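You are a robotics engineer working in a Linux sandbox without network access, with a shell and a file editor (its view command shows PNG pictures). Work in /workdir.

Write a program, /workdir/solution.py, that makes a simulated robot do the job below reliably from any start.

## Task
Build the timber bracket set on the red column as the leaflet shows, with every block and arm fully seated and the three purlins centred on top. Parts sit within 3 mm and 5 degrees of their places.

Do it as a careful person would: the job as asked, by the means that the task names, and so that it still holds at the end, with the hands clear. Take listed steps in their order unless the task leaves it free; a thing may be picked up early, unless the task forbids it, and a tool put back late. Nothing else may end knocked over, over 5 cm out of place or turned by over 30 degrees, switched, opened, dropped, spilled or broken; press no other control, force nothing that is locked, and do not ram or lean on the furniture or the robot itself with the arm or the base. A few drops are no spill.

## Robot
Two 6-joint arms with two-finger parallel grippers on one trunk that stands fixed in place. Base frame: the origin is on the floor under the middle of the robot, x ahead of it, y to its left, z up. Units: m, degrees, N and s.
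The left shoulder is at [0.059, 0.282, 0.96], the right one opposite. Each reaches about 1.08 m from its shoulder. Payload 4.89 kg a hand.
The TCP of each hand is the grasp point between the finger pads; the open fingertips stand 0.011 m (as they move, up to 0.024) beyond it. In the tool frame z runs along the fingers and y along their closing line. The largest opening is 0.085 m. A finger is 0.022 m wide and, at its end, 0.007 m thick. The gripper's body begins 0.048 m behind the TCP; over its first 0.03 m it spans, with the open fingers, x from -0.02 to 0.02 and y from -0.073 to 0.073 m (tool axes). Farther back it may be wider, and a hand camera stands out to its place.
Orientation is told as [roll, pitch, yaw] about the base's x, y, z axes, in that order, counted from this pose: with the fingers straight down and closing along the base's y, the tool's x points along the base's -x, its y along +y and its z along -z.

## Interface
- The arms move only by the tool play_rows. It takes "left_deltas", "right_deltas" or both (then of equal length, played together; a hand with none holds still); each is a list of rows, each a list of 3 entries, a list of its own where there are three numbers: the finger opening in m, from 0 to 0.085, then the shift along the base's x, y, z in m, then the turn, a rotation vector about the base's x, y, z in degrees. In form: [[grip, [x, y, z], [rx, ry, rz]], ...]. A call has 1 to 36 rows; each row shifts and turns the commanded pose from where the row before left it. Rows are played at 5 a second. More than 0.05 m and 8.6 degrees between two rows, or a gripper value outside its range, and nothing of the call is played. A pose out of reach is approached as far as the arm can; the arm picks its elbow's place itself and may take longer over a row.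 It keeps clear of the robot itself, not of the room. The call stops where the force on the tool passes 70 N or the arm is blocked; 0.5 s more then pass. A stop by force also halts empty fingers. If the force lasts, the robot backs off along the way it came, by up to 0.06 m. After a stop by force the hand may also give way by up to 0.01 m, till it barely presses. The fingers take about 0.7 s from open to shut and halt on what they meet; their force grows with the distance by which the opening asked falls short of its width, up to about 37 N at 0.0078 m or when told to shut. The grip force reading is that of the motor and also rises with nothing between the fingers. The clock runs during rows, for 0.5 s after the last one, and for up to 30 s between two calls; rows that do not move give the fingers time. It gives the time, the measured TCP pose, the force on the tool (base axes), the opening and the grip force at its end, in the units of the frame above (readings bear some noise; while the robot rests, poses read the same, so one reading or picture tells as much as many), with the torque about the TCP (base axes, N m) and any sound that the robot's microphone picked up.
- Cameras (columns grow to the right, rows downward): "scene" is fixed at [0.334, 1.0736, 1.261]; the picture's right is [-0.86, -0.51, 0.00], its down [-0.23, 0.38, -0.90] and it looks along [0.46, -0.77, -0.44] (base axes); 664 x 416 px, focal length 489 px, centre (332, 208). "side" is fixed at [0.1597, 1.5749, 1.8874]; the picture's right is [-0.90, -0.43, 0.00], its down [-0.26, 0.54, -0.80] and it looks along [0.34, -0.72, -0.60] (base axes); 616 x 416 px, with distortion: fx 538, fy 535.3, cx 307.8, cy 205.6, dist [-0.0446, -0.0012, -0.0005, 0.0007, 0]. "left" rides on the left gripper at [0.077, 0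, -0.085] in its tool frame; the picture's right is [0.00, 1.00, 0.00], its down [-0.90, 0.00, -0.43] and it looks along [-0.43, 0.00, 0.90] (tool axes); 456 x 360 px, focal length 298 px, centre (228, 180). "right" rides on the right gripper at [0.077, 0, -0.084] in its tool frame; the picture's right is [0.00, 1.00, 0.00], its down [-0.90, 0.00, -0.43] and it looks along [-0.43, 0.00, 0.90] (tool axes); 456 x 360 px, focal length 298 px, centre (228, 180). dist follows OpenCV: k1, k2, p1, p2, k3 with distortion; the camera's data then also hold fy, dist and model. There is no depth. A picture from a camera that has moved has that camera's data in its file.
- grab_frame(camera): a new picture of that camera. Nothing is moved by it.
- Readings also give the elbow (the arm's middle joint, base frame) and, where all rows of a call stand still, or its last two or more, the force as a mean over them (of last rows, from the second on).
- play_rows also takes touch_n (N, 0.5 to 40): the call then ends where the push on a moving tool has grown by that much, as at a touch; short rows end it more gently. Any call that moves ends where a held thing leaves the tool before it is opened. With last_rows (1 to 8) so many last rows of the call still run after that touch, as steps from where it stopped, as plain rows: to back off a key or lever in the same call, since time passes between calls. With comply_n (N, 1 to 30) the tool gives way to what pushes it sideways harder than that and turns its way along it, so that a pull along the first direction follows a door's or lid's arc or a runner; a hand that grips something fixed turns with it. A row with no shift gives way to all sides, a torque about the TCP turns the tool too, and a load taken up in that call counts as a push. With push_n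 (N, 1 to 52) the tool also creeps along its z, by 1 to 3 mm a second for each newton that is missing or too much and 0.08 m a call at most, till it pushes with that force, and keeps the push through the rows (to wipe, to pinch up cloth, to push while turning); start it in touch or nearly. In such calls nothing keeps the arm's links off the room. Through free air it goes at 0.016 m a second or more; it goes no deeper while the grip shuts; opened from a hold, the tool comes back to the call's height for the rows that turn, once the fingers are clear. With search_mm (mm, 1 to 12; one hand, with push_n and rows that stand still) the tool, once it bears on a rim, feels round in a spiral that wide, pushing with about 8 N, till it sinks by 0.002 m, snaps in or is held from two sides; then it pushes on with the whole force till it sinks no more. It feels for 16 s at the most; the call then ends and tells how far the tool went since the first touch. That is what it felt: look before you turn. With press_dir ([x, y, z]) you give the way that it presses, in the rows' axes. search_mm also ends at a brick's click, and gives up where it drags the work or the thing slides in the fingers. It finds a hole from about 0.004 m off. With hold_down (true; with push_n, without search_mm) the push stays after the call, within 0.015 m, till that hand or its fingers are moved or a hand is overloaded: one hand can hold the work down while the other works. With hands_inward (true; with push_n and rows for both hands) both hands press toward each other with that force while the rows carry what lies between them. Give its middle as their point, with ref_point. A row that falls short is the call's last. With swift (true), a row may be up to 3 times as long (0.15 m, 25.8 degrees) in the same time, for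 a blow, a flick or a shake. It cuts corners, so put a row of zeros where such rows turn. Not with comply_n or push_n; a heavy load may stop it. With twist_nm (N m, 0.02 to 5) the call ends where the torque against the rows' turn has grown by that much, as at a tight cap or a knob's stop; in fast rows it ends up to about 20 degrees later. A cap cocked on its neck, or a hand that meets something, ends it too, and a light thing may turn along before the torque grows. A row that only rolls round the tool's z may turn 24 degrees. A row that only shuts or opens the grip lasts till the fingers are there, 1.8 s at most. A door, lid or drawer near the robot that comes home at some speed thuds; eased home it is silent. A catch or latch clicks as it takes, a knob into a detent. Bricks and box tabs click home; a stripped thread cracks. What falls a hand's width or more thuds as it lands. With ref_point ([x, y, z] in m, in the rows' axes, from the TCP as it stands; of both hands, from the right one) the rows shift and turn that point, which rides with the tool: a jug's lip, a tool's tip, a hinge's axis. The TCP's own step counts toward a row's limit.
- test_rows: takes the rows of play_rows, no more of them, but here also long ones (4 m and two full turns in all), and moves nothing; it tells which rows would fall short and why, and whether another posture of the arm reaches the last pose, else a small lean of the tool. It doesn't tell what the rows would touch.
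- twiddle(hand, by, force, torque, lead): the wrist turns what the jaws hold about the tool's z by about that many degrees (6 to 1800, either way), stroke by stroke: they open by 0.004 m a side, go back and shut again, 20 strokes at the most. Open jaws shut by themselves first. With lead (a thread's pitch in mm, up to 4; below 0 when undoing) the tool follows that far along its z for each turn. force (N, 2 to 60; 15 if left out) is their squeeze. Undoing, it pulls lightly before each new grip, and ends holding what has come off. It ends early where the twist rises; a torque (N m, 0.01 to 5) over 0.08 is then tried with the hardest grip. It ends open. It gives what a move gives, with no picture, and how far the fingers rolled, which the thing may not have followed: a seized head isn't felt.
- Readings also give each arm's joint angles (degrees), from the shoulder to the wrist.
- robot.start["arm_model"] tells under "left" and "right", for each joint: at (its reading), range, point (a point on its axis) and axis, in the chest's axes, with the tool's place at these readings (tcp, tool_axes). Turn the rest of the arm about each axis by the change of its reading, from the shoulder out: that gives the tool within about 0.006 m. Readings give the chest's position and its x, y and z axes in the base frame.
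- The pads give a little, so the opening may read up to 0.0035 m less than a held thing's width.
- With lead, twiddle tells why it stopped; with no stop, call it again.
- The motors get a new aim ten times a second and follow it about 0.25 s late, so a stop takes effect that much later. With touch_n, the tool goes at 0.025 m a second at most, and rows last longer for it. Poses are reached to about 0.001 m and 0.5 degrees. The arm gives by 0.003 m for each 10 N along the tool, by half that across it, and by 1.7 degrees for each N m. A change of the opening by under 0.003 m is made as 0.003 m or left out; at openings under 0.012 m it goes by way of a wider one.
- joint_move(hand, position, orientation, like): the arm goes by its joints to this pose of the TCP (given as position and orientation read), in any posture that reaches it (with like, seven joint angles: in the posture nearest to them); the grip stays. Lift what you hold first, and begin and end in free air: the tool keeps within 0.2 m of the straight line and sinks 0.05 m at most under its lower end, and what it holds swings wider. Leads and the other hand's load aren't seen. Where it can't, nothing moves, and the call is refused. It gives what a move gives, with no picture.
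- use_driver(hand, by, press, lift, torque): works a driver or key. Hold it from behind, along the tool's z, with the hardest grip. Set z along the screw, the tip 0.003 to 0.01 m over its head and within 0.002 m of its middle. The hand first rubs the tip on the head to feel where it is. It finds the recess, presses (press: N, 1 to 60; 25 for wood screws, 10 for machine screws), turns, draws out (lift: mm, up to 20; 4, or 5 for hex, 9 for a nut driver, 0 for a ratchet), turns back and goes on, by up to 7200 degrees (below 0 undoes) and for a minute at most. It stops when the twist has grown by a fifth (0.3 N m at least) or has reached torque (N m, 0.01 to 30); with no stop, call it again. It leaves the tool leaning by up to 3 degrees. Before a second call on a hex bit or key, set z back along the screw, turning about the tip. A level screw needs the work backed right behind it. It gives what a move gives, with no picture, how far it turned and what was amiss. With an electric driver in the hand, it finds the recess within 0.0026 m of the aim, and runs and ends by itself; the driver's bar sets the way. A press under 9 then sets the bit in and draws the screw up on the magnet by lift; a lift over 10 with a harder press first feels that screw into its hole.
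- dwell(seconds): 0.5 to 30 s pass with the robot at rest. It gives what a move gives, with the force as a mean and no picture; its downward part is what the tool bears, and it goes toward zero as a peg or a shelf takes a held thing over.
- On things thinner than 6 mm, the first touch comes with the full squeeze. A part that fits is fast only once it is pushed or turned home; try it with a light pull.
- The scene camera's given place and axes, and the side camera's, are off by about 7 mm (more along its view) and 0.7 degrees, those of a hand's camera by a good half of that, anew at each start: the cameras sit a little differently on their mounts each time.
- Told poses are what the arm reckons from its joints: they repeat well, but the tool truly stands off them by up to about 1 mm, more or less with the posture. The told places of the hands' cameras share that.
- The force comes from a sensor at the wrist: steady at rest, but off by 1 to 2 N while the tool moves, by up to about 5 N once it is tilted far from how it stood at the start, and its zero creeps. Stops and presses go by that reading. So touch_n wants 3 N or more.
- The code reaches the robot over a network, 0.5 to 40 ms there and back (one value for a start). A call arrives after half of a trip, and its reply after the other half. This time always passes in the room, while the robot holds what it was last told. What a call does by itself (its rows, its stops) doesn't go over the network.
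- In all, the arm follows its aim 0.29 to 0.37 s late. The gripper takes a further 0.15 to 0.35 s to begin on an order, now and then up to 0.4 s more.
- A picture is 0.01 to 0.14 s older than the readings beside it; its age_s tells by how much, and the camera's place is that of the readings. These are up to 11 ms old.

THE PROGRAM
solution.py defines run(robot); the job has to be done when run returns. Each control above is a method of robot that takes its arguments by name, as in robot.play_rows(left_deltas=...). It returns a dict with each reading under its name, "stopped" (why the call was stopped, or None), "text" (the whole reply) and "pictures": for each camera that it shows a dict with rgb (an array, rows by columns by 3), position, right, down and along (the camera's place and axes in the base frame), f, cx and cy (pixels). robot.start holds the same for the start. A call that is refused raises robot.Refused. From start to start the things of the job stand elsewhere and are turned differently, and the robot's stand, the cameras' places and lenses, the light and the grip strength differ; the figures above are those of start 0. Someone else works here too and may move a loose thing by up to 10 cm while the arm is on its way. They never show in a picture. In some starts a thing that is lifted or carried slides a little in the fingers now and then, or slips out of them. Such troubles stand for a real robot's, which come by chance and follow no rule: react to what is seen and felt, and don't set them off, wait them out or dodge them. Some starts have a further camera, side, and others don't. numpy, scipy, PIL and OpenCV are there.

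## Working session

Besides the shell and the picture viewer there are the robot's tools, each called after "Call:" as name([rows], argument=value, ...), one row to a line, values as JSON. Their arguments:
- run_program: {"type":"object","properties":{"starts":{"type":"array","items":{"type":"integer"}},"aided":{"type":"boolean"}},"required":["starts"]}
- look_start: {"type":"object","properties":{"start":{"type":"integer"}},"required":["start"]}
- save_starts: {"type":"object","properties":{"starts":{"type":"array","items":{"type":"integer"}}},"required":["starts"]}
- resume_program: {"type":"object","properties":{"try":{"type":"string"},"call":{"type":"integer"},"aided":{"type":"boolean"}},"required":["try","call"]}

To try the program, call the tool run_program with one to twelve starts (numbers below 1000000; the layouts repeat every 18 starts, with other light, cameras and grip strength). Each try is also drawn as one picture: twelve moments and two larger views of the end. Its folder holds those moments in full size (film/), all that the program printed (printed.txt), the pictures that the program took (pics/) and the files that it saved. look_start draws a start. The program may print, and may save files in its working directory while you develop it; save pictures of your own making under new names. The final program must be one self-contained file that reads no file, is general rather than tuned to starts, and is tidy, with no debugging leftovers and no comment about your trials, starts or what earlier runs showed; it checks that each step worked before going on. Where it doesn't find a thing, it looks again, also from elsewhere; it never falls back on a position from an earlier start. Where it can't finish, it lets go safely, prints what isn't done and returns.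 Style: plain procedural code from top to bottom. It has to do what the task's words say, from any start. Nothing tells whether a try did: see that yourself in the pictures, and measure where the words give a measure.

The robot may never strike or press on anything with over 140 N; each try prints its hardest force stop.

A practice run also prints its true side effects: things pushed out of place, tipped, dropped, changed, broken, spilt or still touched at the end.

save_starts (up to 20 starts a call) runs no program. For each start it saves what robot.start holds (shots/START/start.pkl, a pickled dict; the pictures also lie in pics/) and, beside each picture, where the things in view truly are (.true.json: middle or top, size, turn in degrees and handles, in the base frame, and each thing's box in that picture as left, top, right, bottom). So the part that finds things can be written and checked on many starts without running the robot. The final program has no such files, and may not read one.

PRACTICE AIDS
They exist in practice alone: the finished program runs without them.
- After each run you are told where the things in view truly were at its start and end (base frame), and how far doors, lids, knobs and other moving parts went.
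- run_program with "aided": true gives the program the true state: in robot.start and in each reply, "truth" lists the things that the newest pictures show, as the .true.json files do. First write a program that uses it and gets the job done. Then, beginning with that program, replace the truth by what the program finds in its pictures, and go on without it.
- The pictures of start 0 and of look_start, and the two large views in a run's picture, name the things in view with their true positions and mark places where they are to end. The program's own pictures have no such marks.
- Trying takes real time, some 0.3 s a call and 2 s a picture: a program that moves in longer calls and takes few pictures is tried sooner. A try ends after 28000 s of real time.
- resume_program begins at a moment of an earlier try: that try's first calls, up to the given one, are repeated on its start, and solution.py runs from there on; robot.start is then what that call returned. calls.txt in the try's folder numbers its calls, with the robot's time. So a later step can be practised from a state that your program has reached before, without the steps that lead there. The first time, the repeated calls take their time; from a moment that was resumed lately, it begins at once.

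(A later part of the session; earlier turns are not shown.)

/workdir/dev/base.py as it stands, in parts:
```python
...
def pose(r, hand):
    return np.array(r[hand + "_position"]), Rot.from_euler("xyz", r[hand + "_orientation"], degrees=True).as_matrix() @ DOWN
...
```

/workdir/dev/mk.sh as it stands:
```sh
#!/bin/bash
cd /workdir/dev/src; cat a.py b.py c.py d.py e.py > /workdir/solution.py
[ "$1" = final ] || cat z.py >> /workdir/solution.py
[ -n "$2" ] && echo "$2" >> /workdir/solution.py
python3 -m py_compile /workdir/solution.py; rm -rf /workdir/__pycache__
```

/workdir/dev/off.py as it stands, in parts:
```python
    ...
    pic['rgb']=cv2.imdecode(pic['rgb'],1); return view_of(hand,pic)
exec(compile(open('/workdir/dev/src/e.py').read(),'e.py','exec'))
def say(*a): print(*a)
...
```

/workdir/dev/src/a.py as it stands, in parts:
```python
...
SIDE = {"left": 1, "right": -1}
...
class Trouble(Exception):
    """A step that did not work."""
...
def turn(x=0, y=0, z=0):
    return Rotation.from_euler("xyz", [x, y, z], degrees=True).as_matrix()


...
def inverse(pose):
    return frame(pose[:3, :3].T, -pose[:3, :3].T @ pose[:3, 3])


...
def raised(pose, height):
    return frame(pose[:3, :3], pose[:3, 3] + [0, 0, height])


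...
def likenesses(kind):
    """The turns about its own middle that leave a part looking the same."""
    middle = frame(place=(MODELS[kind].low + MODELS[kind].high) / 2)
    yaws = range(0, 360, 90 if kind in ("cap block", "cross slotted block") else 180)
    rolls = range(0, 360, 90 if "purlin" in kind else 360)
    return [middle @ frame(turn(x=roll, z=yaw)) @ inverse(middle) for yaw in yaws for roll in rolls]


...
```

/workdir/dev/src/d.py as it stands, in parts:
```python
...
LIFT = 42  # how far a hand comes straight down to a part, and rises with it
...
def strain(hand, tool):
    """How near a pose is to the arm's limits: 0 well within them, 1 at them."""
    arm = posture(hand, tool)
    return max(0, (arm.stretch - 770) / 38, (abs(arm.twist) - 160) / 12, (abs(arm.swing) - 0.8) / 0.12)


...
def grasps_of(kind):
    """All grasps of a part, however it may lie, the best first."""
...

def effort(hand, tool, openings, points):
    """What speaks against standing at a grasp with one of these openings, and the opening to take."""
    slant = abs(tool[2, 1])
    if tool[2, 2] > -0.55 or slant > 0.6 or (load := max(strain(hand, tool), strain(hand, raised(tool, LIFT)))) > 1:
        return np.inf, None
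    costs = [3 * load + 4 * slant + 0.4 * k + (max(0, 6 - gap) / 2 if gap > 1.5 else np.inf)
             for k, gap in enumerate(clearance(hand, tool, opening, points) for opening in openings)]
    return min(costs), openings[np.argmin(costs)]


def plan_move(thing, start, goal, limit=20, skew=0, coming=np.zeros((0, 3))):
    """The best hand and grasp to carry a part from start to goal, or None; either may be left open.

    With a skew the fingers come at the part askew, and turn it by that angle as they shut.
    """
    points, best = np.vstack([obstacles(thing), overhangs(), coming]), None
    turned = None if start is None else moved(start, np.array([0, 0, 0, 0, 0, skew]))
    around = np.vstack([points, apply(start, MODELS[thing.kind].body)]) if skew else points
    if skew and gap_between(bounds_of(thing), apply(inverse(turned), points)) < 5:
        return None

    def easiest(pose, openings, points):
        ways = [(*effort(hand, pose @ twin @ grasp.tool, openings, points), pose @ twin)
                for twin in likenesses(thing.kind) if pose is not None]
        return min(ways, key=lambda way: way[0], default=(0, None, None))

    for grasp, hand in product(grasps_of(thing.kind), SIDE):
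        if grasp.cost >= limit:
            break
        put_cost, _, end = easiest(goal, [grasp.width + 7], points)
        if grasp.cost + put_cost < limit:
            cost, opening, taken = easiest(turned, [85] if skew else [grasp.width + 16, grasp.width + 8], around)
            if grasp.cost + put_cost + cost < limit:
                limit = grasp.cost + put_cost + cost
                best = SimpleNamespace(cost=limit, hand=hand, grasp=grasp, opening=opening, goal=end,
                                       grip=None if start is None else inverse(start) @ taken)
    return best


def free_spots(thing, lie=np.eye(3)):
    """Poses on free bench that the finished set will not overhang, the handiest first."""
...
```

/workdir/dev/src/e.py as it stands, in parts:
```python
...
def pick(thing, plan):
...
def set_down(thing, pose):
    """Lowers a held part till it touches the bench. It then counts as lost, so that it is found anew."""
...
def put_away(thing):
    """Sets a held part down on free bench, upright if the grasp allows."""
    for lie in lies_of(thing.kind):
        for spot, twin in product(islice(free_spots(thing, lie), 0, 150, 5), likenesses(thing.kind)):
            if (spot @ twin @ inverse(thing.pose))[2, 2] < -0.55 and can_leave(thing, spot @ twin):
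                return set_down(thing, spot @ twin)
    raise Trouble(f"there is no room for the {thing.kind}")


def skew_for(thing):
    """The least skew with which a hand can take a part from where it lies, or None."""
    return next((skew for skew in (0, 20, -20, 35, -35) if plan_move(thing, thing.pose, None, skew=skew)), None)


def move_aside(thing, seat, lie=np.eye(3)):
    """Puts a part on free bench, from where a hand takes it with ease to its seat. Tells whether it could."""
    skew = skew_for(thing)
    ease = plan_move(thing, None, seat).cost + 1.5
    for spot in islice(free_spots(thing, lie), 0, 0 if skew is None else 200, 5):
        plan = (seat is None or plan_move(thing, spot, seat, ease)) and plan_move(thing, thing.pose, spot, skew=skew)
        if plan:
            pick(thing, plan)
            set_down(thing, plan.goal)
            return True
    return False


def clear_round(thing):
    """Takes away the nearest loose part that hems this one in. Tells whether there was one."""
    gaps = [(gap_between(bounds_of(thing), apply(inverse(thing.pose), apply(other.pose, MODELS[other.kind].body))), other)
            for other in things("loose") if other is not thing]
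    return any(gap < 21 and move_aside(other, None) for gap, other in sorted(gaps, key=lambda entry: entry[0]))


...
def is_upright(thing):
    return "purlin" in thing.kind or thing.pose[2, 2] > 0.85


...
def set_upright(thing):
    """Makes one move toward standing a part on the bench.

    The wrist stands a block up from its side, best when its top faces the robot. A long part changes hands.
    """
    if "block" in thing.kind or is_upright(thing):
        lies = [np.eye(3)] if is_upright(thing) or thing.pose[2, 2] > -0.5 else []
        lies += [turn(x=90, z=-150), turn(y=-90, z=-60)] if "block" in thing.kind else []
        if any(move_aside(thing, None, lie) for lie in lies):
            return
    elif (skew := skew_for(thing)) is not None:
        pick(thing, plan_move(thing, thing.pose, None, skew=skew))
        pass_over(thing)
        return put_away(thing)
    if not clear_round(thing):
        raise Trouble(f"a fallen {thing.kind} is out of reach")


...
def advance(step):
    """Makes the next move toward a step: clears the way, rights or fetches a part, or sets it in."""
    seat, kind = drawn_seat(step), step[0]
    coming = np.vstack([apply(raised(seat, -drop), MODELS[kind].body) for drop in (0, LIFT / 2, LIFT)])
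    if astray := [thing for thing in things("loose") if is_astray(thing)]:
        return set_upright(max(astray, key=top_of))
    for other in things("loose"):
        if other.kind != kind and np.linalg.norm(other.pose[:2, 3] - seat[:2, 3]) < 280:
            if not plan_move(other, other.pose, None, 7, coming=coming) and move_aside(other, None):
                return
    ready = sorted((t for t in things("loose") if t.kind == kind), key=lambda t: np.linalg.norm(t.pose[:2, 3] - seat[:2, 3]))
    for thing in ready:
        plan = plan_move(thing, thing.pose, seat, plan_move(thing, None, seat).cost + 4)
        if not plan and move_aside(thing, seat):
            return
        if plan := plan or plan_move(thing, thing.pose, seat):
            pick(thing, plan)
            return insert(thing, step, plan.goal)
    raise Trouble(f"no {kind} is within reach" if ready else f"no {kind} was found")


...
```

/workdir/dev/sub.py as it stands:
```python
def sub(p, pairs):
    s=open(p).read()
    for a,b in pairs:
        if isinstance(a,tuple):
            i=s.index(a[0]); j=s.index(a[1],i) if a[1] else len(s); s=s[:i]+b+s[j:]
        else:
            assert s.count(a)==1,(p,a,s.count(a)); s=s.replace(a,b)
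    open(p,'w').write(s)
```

```bash
cd /workdir/dev; python3 - <<'EOF'
from sub import sub
sub('src/d.py',[
(('def effort(hand','    return min(costs)'),'''def points_down(tool):
    return tool[2, 2] < -0.55 and abs(tool[2, 1]) < 0.6


def effort(hand, tool, openings, points):
    """What speaks against standing at a grasp with one of these openings, and the opening to take."""
    if not points_down(tool) or (load := max(strain(hand, tool), strain(hand, raised(tool, LIFT)))) > 1:
        return np.inf, None
    costs = [3 * load + 4 * abs(tool[2, 1]) + 0.4 * k + (max(0, 6 - gap) / 2 if gap > 1.5 else np.inf)
             for k, gap in enumerate(clearance(hand, tool, opening, points) for opening in openings)]
'''),
('''    for grasp, hand in product(grasps_of(thing.kind), SIDE):
        if grasp.cost >= limit:
            break
''','''    for grasp, hand in product(grasps_of(thing.kind), SIDE):
        if grasp.cost >= limit:
            break
        if start is not None and not any(points_down(turned @ twin @ grasp.tool) for twin in likenesses(thing.kind)):
            continue
'''),
])
sub('src/e.py',[('if (spot @ twin @ inverse(thing.pose))[2, 2] < -0.55 and can_leave','if points_down(spot @ twin @ inverse(thing.pose)) and can_leave')])
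EOF
export OMP_NUM_THREADS=1 OPENBLAS_NUM_THREADS=1
(timeout 570 python3 fall.py "range(4)" 0 "bearing block,cross slotted block,cap block" > /tmp/a.txt 2>&1 &  timeout 570 python3 fall.py "range(4,8)" 1 "bearing block,cross slotted block,cap block" > /tmp/b.txt 2>&1; wait); cat /tmp/a.txt /tmp/b.txt | cut -c1-170
```

```text
0 bearing block 1 step 12 [ -38. -257.] gap 30 ok ['ASIDE R0,0,15 c8.4'] 1s
0 bearing block 2 step 4 [  15. -110.] gap 12 ok ['ASIDE L-90,4,11 c8.2n', 'ASIDE L0,0,15 c8.4'] 28s
0 bearing block 3 step 13 [ -35. -124.] gap 29 ok ['ASIDE R180,0,11 c10.7', 'ASIDE L0,0,15 c8.4'] 5s
0 bearing block 4 step 12 [  30. -104.] gap 18 ok ['ASIDE R42,4,11 c5.6'] 5s
0 bearing block 5 step 4 [ 27. -88.] gap 6 ok ['ASIDE L24,-4,12 c2.2 skew'] 6s
0 cross slotted block 1 step 5 [ -80. -117.] gap 28 ok ['ASIDE R-48,0,15 c6.6'] 1s
0 cross slotted block 2 step 6 [ -34. -357.] gap 21 ok ['ASIDE R18,4,7 c3.9n'] 1s
0 cross slotted block 3 step 5 [ -97. -241.] gap 30 ok ['ASIDE R138,-4,11 c7.1', 'ASIDE L-48,0,15 c6.6'] 1s
0 cap block 1 step 0 [  1. 151.] gap 4 ok ['ASIDE L-42,2,15 c5.9'] 2s
0 cap block 2 step 0 [-12. 140.] gap 7 ok ['ASIDE L30,4,9 c7.2'] 2s
0 cap block 3 step 0 [177. 348.] gap 30 ok ['ASIDE L-126,14,23 c10.2', 'ASIDE L-48,17,15 c4.2'] 2s
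1 bearing block 1 step 15 [  80. -293.] gap 30 ok ['ASIDE R0,0,11 c8.5'] 1s
1 bearing block 2 step 15 [  50. -339.] gap 30 ok ['ASIDE R0,0,15 c8.4'] 1s
1 bearing block 3 step 11 [   8. -202.] gap 21 ok ['ASIDE R180,0,11 c8.9', 'ASIDE R0,0,15 c8.5'] 2s
1 bearing block 4 step 13 [117. -46.] gap 28 TROUBLE a fallen bearing block is out of reach [] 34s
1 bearing block 5 step 12 [ -25. -115.] gap 30 ok ['ASIDE R-90,-8,11 c11.3', 'ASIDE R0,0,15 c8.5'] 61s
1 cross slotted block 1 step 5 [ 98. -91.] gap 16 ok ['ASIDE R90,4,11 c9.1n', 'ASIDE L-48,0,15 c6.6'] 51s
1 cross slotted block 2 step 6 [136. -18.] gap 30 ok ['ASIDE L-6,0,9 c6.9 skew'] 6s
1 cross slotted block 3 step 5 [ 92. -72.] gap 8 ok ['ASIDE R-126,-5,11 c10.0', 'ASIDE L-48,0,15 c6.6'] 5s
1 cap block 1 step 0 [-57. 518.] gap 25 ok ['ASIDE L-48,17,15 c4.2'] 1s
1 cap block 2 step 0 [ 27. 447.] gap 5 ok ['ASIDE L18,-4,11 c0.1'] 1s
1 cap block 3 step 0 [-39. 506.] gap 27 ok ['ASIDE L-126,14,23 c6.8', 'ASIDE L-48,9,15 c4.3'] 2s
2 bearing block 1 step 16 [  27. -114.] gap 30 ok ['ASIDE R-90,6,11 c7.6', 'ASIDE R0,0,15 c8.4'] 66s
2 bearing block 2 step 15 [  91. -109.] gap 14 ok ['ASIDE R0,0,7 c3.0', 'ASIDE R0,0,15 c8.4'] 60s
2 bearing block 3 step 14 [  42. -170.] gap 30 ok ['ASIDE L-180,0,11 c12.7', 'ASIDE R0,0,15 c8.4'] 5s
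2 bearing block 4 step 14 [   2. -180.] gap 25 ok ['ASIDE R-90,2,11 c8.4n', 'ASIDE R0,0,15 c8.4'] 30s
2 bearing block 5 step 3 [ -64. -269.] gap 9 ok ['ASIDE R24,4,12 c1.3'] 1s
2 cross slotted block 1 step 6 [ 196. -257.] gap 9 ok ['ASIDE R90,0,11 c4.7', 'ASIDE L-48,0,15 c6.6'] 27s
2 cross slotted block 2 step 6 [ 183. -249.] gap 10 ok ['ASIDE R-78,13,15 c3.2', 'ASIDE L-48,0,15 c6.6'] 46s
2 cross slotted block 3 step 6 [ 113. -190.] gap 18 ok ['ASIDE R18,-4,11 c0.4', 'ASIDE R18,14,11 c1.2', 'ASIDE R132,-4,10 c9.1', 'ASIDE R-48,0,15 c7.0n'] 62s
2 cap block 1 step 0 [188. 332.] gap 6 ok ['ASIDE L36,4,14 c3.9'] 1s
2 cap block 2 step 0 [177. 367.] gap 13 ok ['ASIDE L18,-4,11 c0.1'] 1s
2 cap block 3 step 0 [172. 354.] gap 2 ok ['ASIDE L138,0,27 c4.6', 'ASIDE L36,4,14 c3.4'] 1s
3 bearing block 1 step 13 [ 172. -152.] gap 30 ok ['ASIDE R0,0,15 c8.4'] 5s
4 bearing block 1 step 11 [-40. -90.] gap 4 ok ['ASIDE R-90,3,11 c11.0 skew', 'ASIDE L0,0,11 c8.5'] 60s
4 bearing block 2 step 16 [ -31. -203.] gap 30 ok ['ASIDE L0,0,7 c3.9'] 1s
4 bearing block 3 step 3 [  98. -186.] gap 30 ok ['ASIDE R180,0,10 c10.5', 'ASIDE L0,0,11 c8.5'] 1s
4 bearing block 4 step 16 [-135. -325.] gap 30 ok ['ASIDE R42,-4,15 c4.7'] 0s
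4 bearing block 5 step 4 [  62. -366.] gap 19 ok ['ASIDE R24,-4,12 c1.2n'] 1s
4 cross slotted block 1 step 5 [-98. -90.] gap 15 ok ['ASIDE L-84,14,7 c1.6', 'ASIDE L-48,0,15 c6.6'] 31s
4 cross slotted block 2 step 5 [-110. -265.] gap 4 ok ['ASIDE R-48,-6,15 c8.2'] 2s
4 cross slotted block 3 step 6 [  84. -302.] gap 30 ok ['ASIDE R24,4,12 c2.2', 'ASIDE R-144,4,12 c8.4', 'ASIDE L-48,0,15 c6.6'] 10s
4 cap block 1 step 0 [ 83. 309.] gap 2 ok ['ASIDE L-48,3,15 c6.4'] 2s
4 cap block 2 step 0 [105. 489.] gap 30 ok ['ASIDE L-72,17,15 c0.1', 'ASIDE L-48,3,23 c4.6'] 45s
4 cap block 3 step 0 [118. 516.] gap 30 ok ['ASIDE L-144,4,28 c5.7', 'ASIDE L-48,3,23 c4.6'] 1s
5 bearing block 1 step 15 [  20. -212.] gap 30 ok ['ASIDE R0,0,11 c3.5', 'ASIDE R0,0,15 c8.5'] 31s
5 bearing block 2 step 16 [-153. -191.] gap 30 ok ['ASIDE R0,0,8 c6.9'] 1s
5 bearing block 3 step 13 [ 57. -92.] gap 5 ok ['ASIDE R-180,0,11 c11.1', 'ASIDE R0,0,15 c8.5'] 8s
5 bearing block 4 step 12 [-118.    1.] gap 28 ok ['ASIDE R42,-4,15 c4.7'] 5s
5 bearing block 5 step 13 [  53. -103.] gap 18 ok ['ASIDE R18,-4,11 c1.0 skew'] 25s
5 cross slotted block 1 step 6 [ -20. -193.] gap 30 ok ['ASIDE R-48,0,15 c6.6'] 1s
5 cross slotted block 2 step 6 [ -48. -229.] gap 30 ok ['ASIDE R30,4,9 c4.4'] 1s
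5 cross slotted block 3 step 6 [ -57. -277.] gap 30 ok ['ASIDE R138,-4,11 c7.1', 'ASIDE L-48,0,15 c6.6'] 1s
5 cap block 1 step 0 [ 25. 164.] gap 10 ok ['ASIDE L-48,13,15 c6.1'] 1s
5 cap block 2 step 0 [-22. 494.] gap 22 ok ['ASIDE L30,-4,13 c3.0'] 1s
5 cap block 3 step 0 [ 30. 494.] gap 17 ok ['ASIDE L-126,4,23 c5.6', 'ASIDE L-48,17,15 c4.2'] 1s
6 bearing block 1 step 14 [ -25. -163.] gap 30 ok ['ASIDE R0,0,15 c8.4'] 1s
6 bearing block 2 step 12 [ -35. -111.] gap 10 ok ['ASIDE L90,-4,11 c7.0', 'ASIDE R0,0,15 c8.4'] 151s
6 bearing block 3 step 3 [  86. -141.] gap 30 ok ['ASIDE R180,0,11 c8.9', 'ASIDE R90,-4,11 c1.9', 'ASIDE R90,-4,11 c1.9', 'ASIDE R90,-4,11 c1.9'] 65s
6 bearing block 4 step 11 [ -34. -306.] gap 30 ok ['ASIDE L-90,4,11 c7.5', 'ASIDE R0,0,11 c8.5'] 46s
```

```bash
cd /workdir/dev; python3 - <<'EOF'
from sub import sub
sub('src/e.py',[
(('def move_aside(','def clear_round'),'''def move_aside(thing, lie=np.eye(3), seats=(), limit=20):
    """Puts a part on free bench, from where a hand can take it on to one of these seats. Tells whether it could."""
    skew = skew_for(thing)
    for spot in islice(free_spots(thing, lie), 0, 0 if skew is None else 200, 5):
        if not seats or any(plan_move(thing, spot, seat, limit) for seat in seats):
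            if plan := plan_move(thing, thing.pose, spot, skew=skew):
                pick(thing, plan)
                set_down(thing, plan.goal)
                return True
    return False


'''),
('any(gap < 21 and move_aside(other, None) for','any(gap < 21 and move_aside(other) for'),
(('''    """Makes one move toward standing''','    elif (skew := skew_for'),'''    """Makes one move toward standing a part up. A block may first be laid on its side; a long part changes hands."""
    is_block = "block" in thing.kind
    if (is_upright(thing) or is_block and thing.pose[2, 2] > -0.5) and move_aside(thing):
        return
    if is_block:
        stands = list(islice(free_spots(thing), 0, 20, 5))
        if any(move_aside(thing, lie, stands, 12) for lie in (turn(x=90, z=-150), turn(y=-90, z=-60))):
            return
'''),
('    elif (skew := skew_for(thing)) is not None:','    elif not is_upright(thing) and (skew := skew_for(thing)) is not None:'),
('coming=coming) and move_aside(other, None):','coming=coming) and move_aside(other):'),
('''        plan = plan_move(thing, thing.pose, seat, plan_move(thing, None, seat).cost + 4)
        if not plan and move_aside(thing, seat):''','''        if not (easiest := plan_move(thing, None, seat)):
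            raise Trouble(f"no hand can reach the seat of the {kind}")
        plan = plan_move(thing, thing.pose, seat, easiest.cost + 4)
        if not plan and move_aside(thing, seats=[seat], limit=easiest.cost + 1.5):'''),
('''    raise Trouble(f"no {kind} is within reach" if ready else f"no {kind} was found")''','''    if not any(map(clear_round, ready)):
        raise Trouble(f"no {kind} is within reach")'''),
])
EOF
export OMP_NUM_THREADS=1 OPENBLAS_NUM_THREADS=1
(timeout 570 python3 fall.py "[6,7,8]" 0 "bearing block,cross slotted block,cap block" > /tmp/a.txt 2>&1 &  timeout 570 python3 fake.py "range(16)"  > /tmp/b.txt 2>&1; wait); cat /tmp/a.txt | cut -c1-170; python3 - <<'EOF'
for l in open('/tmp/b.txt'): print(l[:48], l.count('ASIDE'), l.strip()[-30:])
EOF
```

```text
6 bearing block 1 step 12 [-75. -64.] gap 3 ok ['ASIDE R0,0,11 c8.5'] 11s
6 bearing block 2 step 4 [ -55. -111.] gap 15 ok ['ASIDE L0,0,7 c3.9'] 2s
6 bearing block 3 step 15 [   3. -287.] gap 30 ok ['ASIDE R180,0,11 c8.9', 'ASIDE R0,0,15 c8.4'] 2s
6 bearing block 4 step 12 [-101. -165.] gap 30 ok ['ASIDE L42,-4,15 c4.7'] 1s
6 bearing block 5 step 11 [  29. -109.] gap 11 ok ['ASIDE R-90,-4,11 c15.2n', 'ASIDE R0,0,15 c8.4'] 187s
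6 cross slotted block 1 step 6 [ -39. -120.] gap 18 ok ['ASIDE R90,4,11 c5.3n', 'ASIDE R-48,0,15 c6.6'] 52s
6 cross slotted block 2 step 5 [-112. -292.] gap 30 ok ['ASIDE R18,4,7 c2.2'] 0s
6 cross slotted block 3 step 5 [ -85. -247.] gap 14 ok ['ASIDE L-144,4,12 c8.5', 'ASIDE R-48,0,15 c6.6'] 2s
6 cap block 1 step 0 [ 44. 137.] gap 2 ok ['ASIDE L-48,3,15 c4.4'] 1s
6 cap block 2 step 0 [106. 401.] gap 18 ok ['ASIDE L18,4,15 c0.7'] 1s
6 cap block 3 step 0 [154. 304.] gap 21 ok ['ASIDE L138,0,27 c4.7', 'ASIDE L36,4,14 c3.4'] 2s
7 bearing block 1 step 3 [ -58. -213.] gap 16 ok ['ASIDE L90,-4,11 c1.6', 'ASIDE L0,0,11 c8.5'] 14s
7 bearing block 2 step 11 [-106. -324.] gap 30 ok ['ASIDE L0,0,7 c3.9'] 0s
7 bearing block 3 step 4 [-94. -67.] gap 5 ok ['ASIDE R180,0,11 c8.9', 'ASIDE L0,0,15 c8.4'] 2s
7 bearing block 4 step 4 [ -98. -103.] gap 15 ok ['ASIDE L-48,-2,11 c5.4'] 1s
7 bearing block 5 step 3 [   3. -271.] gap 12 ok ['ASIDE L24,-4,12 c0.7'] 0s
7 cross slotted block 1 step 6 [-104.  -90.] gap 13 ok ['ASIDE L-78,9,7 c0.9', 'ASIDE L-48,0,15 c6.6'] 26s
7 cross slotted block 2 step 6 [-120. -231.] gap 30 ok ['ASIDE L24,4,8 c2.9'] 1s
7 cross slotted block 3 step 5 [ -73. -397.] gap 3 ok ['ASIDE R-126,1,11 c9.0', 'ASIDE R-48,0,15 c6.6'] 3s
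7 cap block 1 step 0 [118. 357.] gap 9 ok ['ASIDE L-78,8,19 c1.7', 'ASIDE L-48,17,23 c7.9'] 23s
7 cap block 2 step 0 [129. 496.] gap 24 ok ['ASIDE L-48,13,15 c5.8'] 2s
7 cap block 3 step 0 [106. 475.] gap 30 ok ['ASIDE L-126,4,23 c5.6', 'ASIDE L36,4,14 c3.4'] 2s
8 bearing block 1 step 16 [-135. -294.] gap 30 ok ['ASIDE R0,0,15 c8.4'] 1s
8 bearing block 2 step 11 [103.   8.] gap 15 ok ['ASIDE L0,0,9 c8.6 skew'] 17s
8 bearing block 3 step 12 [  47. -184.] gap 30 ok ['ASIDE R180,0,11 c8.9', 'ASIDE R0,0,11 c8.5'] 3s
8 bearing block 4 step 12 [ 19. -81.] gap 5 ok ['ASIDE R42,-4,19 c9.9'] 12s
8 bearing block 5 step 14 [-107. -115.] gap 30 ok ['ASIDE L-90,-7,11 c13.6', 'ASIDE R0,0,11 c8.5'] 123s
8 cross slotted block 1 step 6 [ 82. -95.] gap 6 ok ['ASIDE R-90,11,11 c2.1', 'ASIDE L-48,0,15 c6.6'] 49s
0 [820. 160.] 42s cpu 757s sim ASIDE L-12,0,10 c 3 7 c0.4 | L18,0,7 c0.4 | open 0
1 [820.  10.] 43s cpu 702s sim L18,-4,11 c0.1 |  1  c0.4 | R24,14,8 c1.9 | open 0
2 [770.  60.] 33s cpu 684s sim L18,-4,11 c0.1 |  0 7 c0.4 | L18,0,7 c0.4 | open 0
3 [770. 160.] 29s cpu 682s sim L18,-4,11 c0.1 |  0 7 c0.4 | L18,0,7 c0.4 | open 0
4 [820. 109.] 49s cpu 764s sim L18,-4,11 c1.5 |  3  c0.4 | L-12,0,6 c3.4 | open 0
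5 [820. 110.] 82s cpu 740s sim L18,-4,11 c0.1 |  2 7 c0.4 | L18,0,7 c0.4 | open 0
6 [770.  60.] 36s cpu 727s sim L18,-4,11 c0.1 |  2 7 c0.4 | L12,0,6 c0.8 | open 0
7 [770. 110.] 34s cpu 753s sim L18,-4,11 c0.1 |  2 7 c0.4 | L18,0,7 c0.4 | open 0
8 [770.  10.] 34s cpu 693s sim L18,-4,11 c0.1 |  1  c0.4 | L18,33,7 c2.5 | open 0
9 [770.  60.] 31s cpu 660s sim L18,-4,11 c0.1 |  0 7 c0.4 | L18,0,7 c0.4 | open 0
10 [770.  61.] 43s cpu 691s sim L18,-4,11 c0.1 | 1  c0.4 | L18,33,7 c2.5 | open 0
11 [770.   9.] 28s cpu 678s sim L18,-4,11 c0.1 | 0 7 c0.4 | L18,0,7 c0.9 | open 0
```

```bash
cd /workdir; dev/mk.sh dev; python3 -m pyflakes solution.py 2>/dev/null | grep -v "redefinition" | head
```

```text
(no output)
```

Call:
run_program(starts=[12,13,14,15,16,17,8,3])

```text
start 12: the program ran to its end; ended at 1373 s after 765 calls; force stops 0; side effects: none; picture: runs/018_start12/film.png
truly, at the start (base frame, m): large cap block middle [0.915, 0.426, 0.759], turned -98.0 degrees; short bracket arm middle [0.63, 0.028, 0.758], turned 95.0 degrees; crossing bracket arm middle [0.684, -0.114, 0.758], turned -166.0 degrees; cross slotted block middle [0.798, -0.253, 0.751], turned -87.0 degrees; cross slotted block middle [0.902, -0.012, 0.751], turned -51.0 degrees; bearing block middle [0.727, -0.37, 0.751], turned 12.0 degrees; bearing block middle [0.939, -0.154, 0.751], turned -96.0 degrees; long bracket arm middle [0.796, 0.345, 0.759], turned -2.0 degrees; short bracket arm middle [0.956, -0.098, 0.758], turned 175.0 degrees; short bracket arm middle [0.647, -0.311, 0.758], turned -63.0 degrees; beaked cross beam middle [0.701, 0.41, 0.755], turned 174.0 degrees; bearing block middle [0.841, -0.104, 0.751], turned 4.0 degrees; bearing block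 middle [0.739, -0.248, 0.751], turned -175.0 degrees; bearing block middle [0.635, -0.425, 0.751], turned 91.0 degrees; bearing block middle [0.786, -0.415, 0.751], turned -30.0 degrees; bearing block middle [0.991, -0.252, 0.751], turned 57.0 degrees
truly, at the end (base frame, m): large cap block middle [0.77, 0.06, 0.819], turned 90.0 degrees; short bracket arm middle [0.77, 0.06, 0.842], turned 90.0 degrees; crossing bracket arm middle [0.769, 0.06, 0.842], turned 0.0 degrees; cross slotted block middle [0.707, 0.059, 0.865], turned 90.0 degrees; cross slotted block middle [0.831, 0.059, 0.865], turned -90.0 degrees; bearing block middle [0.708, 0.122, 0.909], turned -90.0 degrees; bearing block middle [0.831, 0.121, 0.909], turned -90.0 degrees; long bracket arm middle [0.769, 0.059, 0.886], turned 90.0 degrees; short bracket arm middle [0.831, 0.059, 0.886], turned -90.0 degrees; short bracket arm middle [0.707, 0.059, 0.886], turned 90.0 degrees; beaked cross beam middle [0.769, 0.059, 0.883], turned 180.0 degrees; bearing block middle [0.769, 0.122, 0.865], turned -90.0 degrees; bearing block middle [0.707, -0.003, 0.909], turned 90.0 degrees; bearing block middle [0.77, -0.06, 0.909], turned 90.0 degrees; bearing block middle [0.769, 0.179, 0.909], turned 90.0 degrees; bearing block middle [0.832, -0.003, 0.909], turned 90.0 degrees
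a bearing block slipped out of the fingers
a bearing block slipped out of the fingers
built 20 pictures 291 {'line': 125, 'fail': 0, 'reloc': 0}

start 13: the program ran to its end; ended at 1472 s after 852 calls; force stops 0; side effects: none; picture: runs/018_start13/film.png
truly, at the start (base frame, m): large cap block middle [0.91, 0.6, 0.759], turned -158.0 degrees; short bracket arm middle [0.67, 0.186, 0.758], turned 94.0 degrees; crossing bracket arm middle [0.651, -0.057, 0.758], turned 89.0 degrees; cross slotted block middle [0.713, -0.059, 0.751], turned 77.0 degrees; cross slotted block middle [1.063, -0.145, 0.751], turned 14.0 degrees; bearing block middle [0.655, -0.176, 0.751], turned 27.0 degrees; bearing block middle [1.001, -0.061, 0.751], turned -32.0 degrees; long bracket arm middle [0.823, 0.337, 0.759], turned -3.0 degrees; short bracket arm middle [0.807, -0.151, 0.758], turned 7.0 degrees; short bracket arm middle [0.851, -0.042, 0.758], turned 49.0 degrees; beaked cross beam middle [0.807, 0.423, 0.755], turned 13.0 degrees; bearing block middle [0.693, -0.315, 0.751], turned -39.0 degrees; bearing block middle [0.932, -0.172, 0.751], turned 44.0 degrees; bearing block middle [0.938, -0.25, 0.751], turned -151.0 degrees; bearing block middle [1.008, -0.262, 0.751], turned -61.0 degrees; bearing block middle [0.724, 0.025, 0.751], turned 157.0 degrees
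truly, at the end (base frame, m): large cap block middle [0.82, 0.109, 0.819], turned -180.0 degrees; short bracket arm middle [0.882, 0.109, 0.886], turned 90.0 degrees; crossing bracket arm middle [0.82, 0.11, 0.842], turned -180.0 degrees; cross slotted block middle [0.882, 0.11, 0.865], turned 90.0 degrees; cross slotted block middle [0.758, 0.109, 0.865], turned -90.0 degrees; bearing block middle [0.757, 0.047, 0.909], turned -90.0 degrees; bearing block middle [0.82, 0.048, 0.865], turned -90.0 degrees; long bracket arm middle [0.82, 0.109, 0.886], turned 90.0 degrees; short bracket arm middle [0.758, 0.109, 0.886], turned -90.0 degrees; short bracket arm middle [0.82, 0.11, 0.842], turned 90.0 degrees; beaked cross beam middle [0.82, 0.109, 0.883], turned 0.0 degrees; bearing block middle [0.82, -0.011, 0.909], turned 90.0 degrees; bearing block middle [0.882, 0.171, 0.909], turned 90.0 degrees; bearing block middle [0.882, 0.047, 0.909], turned -90.0 degrees; bearing block middle [0.82, 0.229, 0.909], turned -90.0 degrees; bearing block middle [0.82, 0.172, 0.865], turned -90.0 degrees
a cross slotted block is not where it was
built 20 pictures 314 {'line': 135, 'fail': 0, 'reloc': 2}

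start 14: the program ran to its end; ended at 1315 s after 808 calls; force stops 0; side effects: none; picture: runs/018_start14/film.png
truly, at the start (base frame, m): large cap block middle [0.696, 0.501, 0.759], turned 96.0 degrees; short bracket arm middle [0.7, 0.082, 0.758], turned 101.0 degrees; crossing bracket arm middle [0.876, 0.177, 0.758], turned -4.0 degrees; cross slotted block middle [0.737, -0.117, 0.751], turned -141.0 degrees; cross slotted block middle [0.803, -0.376, 0.751], turned 129.0 degrees; bearing block middle [0.714, -0.034, 0.751], turned 86.0 degrees; bearing block middle [0.804, -0.136, 0.751], turned 79.0 degrees; long bracket arm middle [0.79, 0.278, 0.759], turned -2.0 degrees; short bracket arm middle [1.021, -0.28, 0.758], turned 80.0 degrees; short bracket arm middle [0.859, -0.144, 0.758], turned -92.0 degrees; beaked cross beam middle [0.805, 0.32, 0.755], turned -1.0 degrees; bearing block middle [0.69, -0.303, 0.751], turned -85.0 degrees; bearing block middle [0.78, -0.452, 0.751], turned -155.0 degrees; bearing block middle [0.961, -0.078, 0.751], turned -129.0 degrees; bearing block middle [0.911, -0.173, 0.751], turned 18.0 degrees; bearing block middle [0.771, -0.277, 0.751], turned 127.0 degrees
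truly, at the end (base frame, m): large cap block middle [0.82, 0.01, 0.819], turned 90.0 degrees; short bracket arm middle [0.82, 0.01, 0.842], turned -90.0 degrees; crossing bracket arm middle [0.819, 0.01, 0.842], turned 180.0 degrees; cross slotted block middle [0.882, 0.01, 0.865], turned 90.0 degrees; cross slotted block middle [0.758, 0.011, 0.865], turned -90.0 degrees; bearing block middle [0.82, 0.071, 0.865], turned -90.0 degrees; bearing block middle [0.82, -0.053, 0.865], turned 90.0 degrees; long bracket arm middle [0.82, 0.01, 0.886], turned 90.0 degrees; short bracket arm middle [0.758, 0.011, 0.886], turned 90.0 degrees; short bracket arm middle [0.882, 0.01, 0.886], turned -90.0 degrees; beaked cross beam middle [0.82, 0.01, 0.883], turned 180.0 degrees; bearing block middle [0.82, 0.13, 0.909], turned -90.0 degrees; bearing block middle [0.82, -0.11, 0.909], turned 90.0 degrees; bearing block middle [0.882, 0.072, 0.909], turned 90.0 degrees; bearing block middle [0.758, -0.051, 0.909], turned -90.0 degrees; bearing block middle [0.758, 0.073, 0.909], turned 90.0 degrees
built 20 pictures 309 {'line': 146, 'fail': 1, 'reloc': 4}

start 15: the program ran to its end; ended at 1476 s after 938 calls; force stops 0; side effects: none; picture: runs/018_start15/film.png
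truly, at the start (base frame, m): large cap block middle [0.854, 0.398, 0.759], turned 6.0 degrees; short bracket arm middle [0.695, 0.08, 0.758], turned 9.0 degrees; crossing bracket arm middle [0.874, 0.079, 0.758], turned -37.0 degrees; cross slotted block middle [0.999, -0.33, 0.751], turned -78.0 degrees; cross slotted block middle [0.89, -0.342, 0.751], turned 17.0 degrees; bearing block middle [0.698, -0.465, 0.751], turned 4.0 degrees; bearing block middle [0.816, -0.367, 0.751], turned -133.0 degrees; long bracket arm middle [0.773, 0.219, 0.759], turned 1.0 degrees; short bracket arm middle [0.651, -0.185, 0.758], turned 104.0 degrees; short bracket arm middle [0.73, -0.355, 0.758], turned -119.0 degrees; beaked cross beam middle [0.736, 0.319, 0.755], turned 4.0 degrees; bearing block middle [0.994, -0.185, 0.751], turned -65.0 degrees; bearing block middle [0.904, -0.469, 0.751], turned -144.0 degrees; bearing block middle [0.843, -0.485, 0.751], turned 3.0 degrees; bearing block middle [0.761, -0.478, 0.751], turned -23.0 degrees; bearing block middle [0.822, -0.295, 0.751], turned -54.0 degrees
truly, at the end (base frame, m): large cap block middle [0.77, -0.04, 0.819], turned -90.0 degrees; short bracket arm middle [0.832, -0.041, 0.886], turned 90.0 degrees; crossing bracket arm middle [0.77, -0.04, 0.842], turned 0.0 degrees; cross slotted block middle [0.708, -0.041, 0.865], turned 90.0 degrees; cross slotted block middle [0.832, -0.041, 0.865], turned -180.0 degrees; bearing block middle [0.708, 0.021, 0.909], turned 90.0 degrees; bearing block middle [0.832, 0.022, 0.909], turned 90.0 degrees; long bracket arm middle [0.77, -0.041, 0.886], turned 90.0 degrees; short bracket arm middle [0.77, -0.041, 0.842], turned 90.0 degrees; short bracket arm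 middle [0.708, -0.041, 0.886], turned -90.0 degrees; beaked cross beam middle [0.77, -0.041, 0.883], turned 180.0 degrees; bearing block middle [0.77, 0.021, 0.865], turned -90.0 degrees; bearing block middle [0.832, -0.102, 0.909], turned -90.0 degrees; bearing block middle [0.77, -0.161, 0.909], turned 90.0 degrees; bearing block middle [0.77, 0.079, 0.909], turned -90.0 degrees; bearing block middle [0.771, -0.103, 0.865], turned -90.0 degrees
a short arm is not where it was
a short arm slipped out of the fingers
built 20 pictures 375 {'line': 190, 'fail': 7, 'reloc': 6}

start 16: the program ran to its end; ended at 1370 s after 893 calls; force stops 0; side effects: none; picture: runs/018_start16/film.png
truly, at the start (base frame, m): large cap block middle [0.808, 0.568, 0.759], turned 164.0 degrees; short bracket arm middle [0.679, 0.15, 0.758], turned 71.0 degrees; crossing bracket arm middle [0.835, 0.189, 0.758], turned 15.0 degrees; cross slotted block middle [0.911, -0.094, 0.751], turned 23.0 degrees; cross slotted block middle [0.649, -0.255, 0.751], turned -172.0 degrees; bearing block middle [0.826, -0.251, 0.751], turned 150.0 degrees; bearing block middle [0.713, -0.256, 0.751], turned 125.0 degrees; long bracket arm middle [0.814, 0.34, 0.759], turned 1.0 degrees; short bracket arm middle [0.735, -0.095, 0.758], turned -131.0 degrees; short bracket arm middle [0.98, -0.033, 0.758], turned 105.0 degrees; beaked cross beam middle [0.789, 0.381, 0.755], turned 2.0 degrees; bearing block middle [0.714, -0.197, 0.751], turned 89.0 degrees; bearing block middle [0.695, -0.443, 0.751], turned -1.0 degrees; bearing block middle [0.795, -0.322, 0.751], turned -139.0 degrees; bearing block middle [0.867, 0.113, 0.751], turned 51.0 degrees; bearing block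 middle [0.859, -0.186, 0.751], turned 44.0 degrees
truly, at the end (base frame, m): large cap block middle [0.77, 0.06, 0.819], turned -1.0 degrees; short bracket arm middle [0.77, 0.059, 0.842], turned 90.0 degrees; crossing bracket arm middle [0.77, 0.06, 0.842], turned 0.0 degrees; cross slotted block middle [0.832, 0.059, 0.865], turned -1.0 degrees; cross slotted block middle [0.708, 0.06, 0.865], turned 89.0 degrees; bearing block middle [0.832, -0.003, 0.909], turned -90.0 degrees; bearing block middle [0.708, 0.122, 0.909], turned -90.0 degrees; long bracket arm middle [0.77, 0.06, 0.886], turned -90.0 degrees; short bracket arm middle [0.708, 0.061, 0.886], turned -90.0 degrees; short bracket arm middle [0.832, 0.059, 0.886], turned -90.0 degrees; beaked cross beam middle [0.77, 0.06, 0.883], turned 179.0 degrees; bearing block middle [0.708, -0.001, 0.909], turned -90.0 degrees; bearing block middle [0.769, -0.06, 0.909], turned -90.0 degrees; bearing block middle [0.77, 0.18, 0.909], turned 90.0 degrees; bearing block middle [0.77, 0.121, 0.865], turned -90.0 degrees; bearing block middle [0.832, 0.121, 0.909], turned 90.0 degrees
built 20 pictures 353 {'line': 186, 'fail': 5, 'reloc': 4}

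start 17: the program ran to its end; ended at 1528 s after 892 calls; force stops 0; side effects: none; picture: runs/018_start17/film.png
truly, at the start (base frame, m): large cap block middle [0.948, 0.487, 0.759], turned -177.0 degrees; short bracket arm middle [0.978, 0.018, 0.758], turned 95.0 degrees; crossing bracket arm middle [0.751, 0.16, 0.758], turned -5.0 degrees; cross slotted block middle [0.957, -0.275, 0.751], turned 103.0 degrees; cross slotted block middle [0.839, -0.362, 0.751], turned 120.0 degrees; bearing block middle [0.74, -0.157, 0.751], turned 169.0 degrees; bearing block middle [0.713, -0.428, 0.751], turned 0.0 degrees; long bracket arm middle [0.809, 0.321, 0.759], turned 3.0 degrees; short bracket arm middle [0.734, -0.061, 0.759], turned -38.0 degrees; short bracket arm middle [0.972, -0.163, 0.758], turned 52.0 degrees; beaked cross beam middle [0.815, 0.366, 0.755], turned 0.0 degrees; bearing block middle [0.942, -0.429, 0.751], turned 138.0 degrees; bearing block middle [0.958, -0.361, 0.751], turned 146.0 degrees; bearing block middle [0.879, -0.075, 0.751], turned -9.0 degrees; bearing block middle [0.82, -0.254, 0.751], turned 54.0 degrees; bearing block middle [0.689, -0.232, 0.751], turned 24.0 degrees
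truly, at the end (base frame, m): large cap block middle [0.82, 0.06, 0.819], turned 0.0 degrees; short bracket arm middle [0.882, 0.058, 0.886], turned -90.0 degrees; crossing bracket arm middle [0.82, 0.06, 0.842], turned -1.0 degrees; cross slotted block middle [0.882, 0.059, 0.865], turned 89.0 degrees; cross slotted block middle [0.758, 0.06, 0.865], turned 179.0 degrees; bearing block middle [0.82, -0.002, 0.865], turned 90.0 degrees; bearing block middle [0.82, 0.179, 0.909], turned -90.0 degrees; long bracket arm middle [0.82, 0.06, 0.886], turned 90.0 degrees; short bracket arm middle [0.82, 0.06, 0.842], turned 90.0 degrees; short bracket arm middle [0.758, 0.061, 0.886], turned 90.0 degrees; beaked cross beam middle [0.82, 0.06, 0.883], turned 179.0 degrees; bearing block middle [0.819, -0.06, 0.909], turned -90.0 degrees; bearing block middle [0.758, 0.123, 0.909], turned -90.0 degrees; bearing block middle [0.82, 0.122, 0.865], turned -90.0 degrees; bearing block middle [0.882, 0.12, 0.909], turned -90.0 degrees; bearing block middle [0.758, -0.001, 0.909], turned -90.0 degrees
a bearing block slipped out of the fingers
a short purlin slipped out of the fingers
built 20 pictures 336 {'line': 152, 'fail': 0, 'reloc': 0}

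start 8: the program ran to its end; ended at 1157 s after 713 calls; force stops 0; side effects: none; picture: runs/018_start8/film.png
truly, at the start (base frame, m): large cap block middle [0.696, 0.486, 0.759], turned 135.0 degrees; short bracket arm middle [0.713, 0.131, 0.758], turned -4.0 degrees; crossing bracket arm middle [0.679, 0.012, 0.758], turned 95.0 degrees; cross slotted block middle [0.898, -0.121, 0.751], turned 145.0 degrees; cross slotted block middle [0.735, -0.349, 0.751], turned 2.0 degrees; bearing block middle [0.925, -0.255, 0.751], turned 73.0 degrees; bearing block middle [0.613, -0.274, 0.751], turned -98.0 degrees; long bracket arm middle [0.758, 0.283, 0.759], turned 3.0 degrees; short bracket arm middle [0.767, -0.23, 0.759], turned 0.0 degrees; short bracket arm middle [0.714, -0.154, 0.759], turned 8.0 degrees; beaked cross beam middle [0.781, 0.338, 0.755], turned 1.0 degrees; bearing block middle [0.67, -0.327, 0.751], turned 75.0 degrees; bearing block middle [0.79, -0.473, 0.751], turned 84.0 degrees; bearing block middle [0.706, -0.426, 0.751], turned -175.0 degrees; bearing block middle [0.947, 0.04, 0.751], turned -52.0 degrees; bearing block middle [0.623, -0.4, 0.751], turned -90.0 degrees
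truly, at the end (base frame, m): large cap block middle [0.77, 0.01, 0.819], turned -180.0 degrees; short bracket arm middle [0.77, 0.01, 0.842], turned 90.0 degrees; crossing bracket arm middle [0.77, 0.01, 0.842], turned 180.0 degrees; cross slotted block middle [0.831, 0.01, 0.865], turned 90.0 degrees; cross slotted block middle [0.708, 0.01, 0.865], turned 0.0 degrees; bearing block middle [0.77, -0.052, 0.865], turned 90.0 degrees; bearing block middle [0.832, 0.072, 0.909], turned -90.0 degrees; long bracket arm middle [0.77, 0.01, 0.886], turned 90.0 degrees; short bracket arm middle [0.708, 0.011, 0.886], turned 90.0 degrees; short bracket arm middle [0.832, 0.01, 0.886], turned -90.0 degrees; beaked cross beam middle [0.77, 0.01, 0.883], turned 180.0 degrees; bearing block middle [0.708, -0.051, 0.909], turned -90.0 degrees; bearing block middle [0.77, -0.11, 0.909], turned 90.0 degrees; bearing block middle [0.77, 0.13, 0.909], turned 90.0 degrees; bearing block middle [0.77, 0.072, 0.865], turned 90.0 degrees; bearing block middle [0.708, 0.072, 0.909], turned 90.0 degrees
built 20 pictures 275 {'line': 130, 'fail': 0, 'reloc': 4}

start 3: the program ran to its end; ended at 1327 s after 824 calls; force stops 0; side effects: none; picture: runs/018_start3/film.png
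truly, at the start (base frame, m): large cap block middle [0.888, 0.532, 0.759], turned 37.0 degrees; short bracket arm middle [0.703, 0.295, 0.758], turned -147.0 degrees; crossing bracket arm middle [0.657, 0.103, 0.759], turned -80.0 degrees; cross slotted block middle [0.648, -0.179, 0.751], turned -139.0 degrees; cross slotted block middle [0.749, 0.039, 0.751], turned -152.0 degrees; bearing block middle [0.633, -0.056, 0.751], turned 60.0 degrees; bearing block middle [0.67, -0.279, 0.751], turned -31.0 degrees; long bracket arm middle [0.749, 0.415, 0.759], turned 0.0 degrees; short bracket arm middle [0.883, 0.261, 0.758], turned 122.0 degrees; short bracket arm middle [0.913, 0.072, 0.758], turned -170.0 degrees; beaked cross beam middle [0.773, 0.719, 0.755], turned 9.0 degrees; bearing block middle [0.772, -0.157, 0.751], turned -154.0 degrees; bearing block middle [0.976, -0.161, 0.751], turned -30.0 degrees; bearing block middle [0.801, -0.254, 0.751], turned 107.0 degrees; bearing block middle [0.934, -0.306, 0.751], turned 85.0 degrees; bearing block middle [0.749, -0.068, 0.751], turned 38.0 degrees
truly, at the end (base frame, m): large cap block middle [0.77, 0.16, 0.819], turned -90.0 degrees; short bracket arm middle [0.77, 0.159, 0.842], turned 90.0 degrees; crossing bracket arm middle [0.77, 0.159, 0.842], turned 180.0 degrees; cross slotted block middle [0.708, 0.16, 0.865], turned 180.0 degrees; cross slotted block middle [0.831, 0.159, 0.865], turned 180.0 degrees; bearing block middle [0.77, 0.097, 0.865], turned -90.0 degrees; bearing block middle [0.77, 0.279, 0.909], turned -90.0 degrees; long bracket arm middle [0.77, 0.159, 0.886], turned -90.0 degrees; short bracket arm middle [0.831, 0.159, 0.886], turned 90.0 degrees; short bracket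 arm middle [0.708, 0.16, 0.886], turned 90.0 degrees; beaked cross beam middle [0.77, 0.159, 0.883], turned 179.0 degrees; bearing block middle [0.708, 0.099, 0.909], turned 90.0 degrees; bearing block middle [0.832, 0.097, 0.909], turned 90.0 degrees; bearing block middle [0.708, 0.223, 0.909], turned -90.0 degrees; bearing block middle [0.769, 0.04, 0.909], turned 90.0 degrees; bearing block middle [0.77, 0.221, 0.865], turned -90.0 degrees
a cap block slipped out of the fingers
a cross slotted block is not where it was
built 20 pictures 318 {'line': 143, 'fail': 1, 'reloc': 1}
```

```bash
cd /workdir; for d in runs/018_*; do echo == $d; grep "END.*purlin" $d/dev.txt | cut -d' ' -f4- | tr '\n' ' '; echo; awk '/STEP/{s=$4" "$5" "$6} /LOWER FAILED/{printf "fail@%s; ", s} /INSPECT/{printf "%s; ", $0} /STRAY/{printf "%s; ", $0} END{print ""}' $d/dev.txt; done
```

```text
== runs/018_start12
short purlin [-0.07 -1.03 -0.27 -0.11 -0.9  -0.5 ] short purlin [ 0.01 -0.49 -0.22  0.02 -0.34  0.17] long purlin [ 0.07 -0.63 -0.32 -0.15 -1.16  0.15] 
[447 789] INSPECT []; [541 958] INSPECT []; [764 1367] INSPECT []; 
== runs/018_start13
short purlin [ 0.77 -0.56 -0.54  0.16 -0.01  0.14] short purlin [ 0.32  0.27  0.12  0.1  -1.32 -0.15] long purlin [ 0.2  -0.68 -0.18  0.03 -0.09  0.21] 
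[241 452] INSPECT []; [851 1465] INSPECT []; 
== runs/018_start14
short purlin [ 0.11  0.8  -0.41  0.14 -0.27 -0.37] short purlin [ 0.17 -0.3  -0.33  0.03 -0.98 -0.12] long purlin [-0.07  0.73 -0.27 -0.11 -1.09  0.04] 
fail@16 ('bearing block',; [807 1308] INSPECT []; 
== runs/018_start15
short purlin [ 1.02 -0.26 -0.38  0.06 -0.26 -0.02] short purlin [ 0.27 -0.26 -0.34  0.08 -0.69  0.11] long purlin [ 0.7  -1.48 -0.24  0.05 -1.3  -0.1 ] 
[86 179] INSPECT []; [364 610] INSPECT []; fail@15 ('bearing block',; fail@15 ('bearing block',; fail@15 ('bearing block',; fail@15 ('bearing block',; fail@16 ('bearing block',; fail@16 ('bearing block',; fail@16 ('bearing block',; [937 1469] INSPECT []; 
== runs/018_start16
short purlin [ 0.35 -0.65 -0.26  0.07 -0.92  0.37] short purlin [-0.14 -0.47 -0.48  0.1  -0.02  0.09] long purlin [-0.37 -0.44 -0.21 -0.03 -0.09 -0.32] 
fail@3 ('bearing block',; fail@3 ('bearing block',; fail@3 ('bearing block',; fail@3 ('bearing block',; fail@3 ('bearing block',; [892 1363] INSPECT []; 
== runs/018_start17
short purlin [ 0.18  0.35 -0.31  0.05  0.01 -0.24] short purlin [ 0.15  0.29 -0.11  0.05 -0.91 -0.03] long purlin [ 0.31  0.17 -0.14 -0.05 -0.09 -0.3 ] 
[444 781] INSPECT []; [801 1358] INSPECT []; [891 1522] INSPECT []; 
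== runs/018_start3
short purlin [-0.36 -1.23 -0.17  0.02 -0.2   0.22] short purlin [ 0.5   0.46 -0.02 -0.01 -0.57 -0.22] long purlin [-0.17 -1.32 -0.06  0.04 -2.03 -0.16] 
[236 423] INSPECT []; fail@16 ('bearing block',; [766 1225] INSPECT [('short purlin', 'loose', array([ 0.19, -2.81, -0.53,  0.09, -0.3 ,  0.25]))]; [823 1320] INSPECT []; 
== runs/018_start8
short purlin [ 0.34  0.18 -0.27  0.   -0.15  0.12] short purlin [ 0.24 -0.71 -0.43 -0.08 -1.09  0.13] long purlin [ 0.57 -0.2  -0.35 -0.1  -1.13 -0.01] 
[712 1150] INSPECT []; 
```

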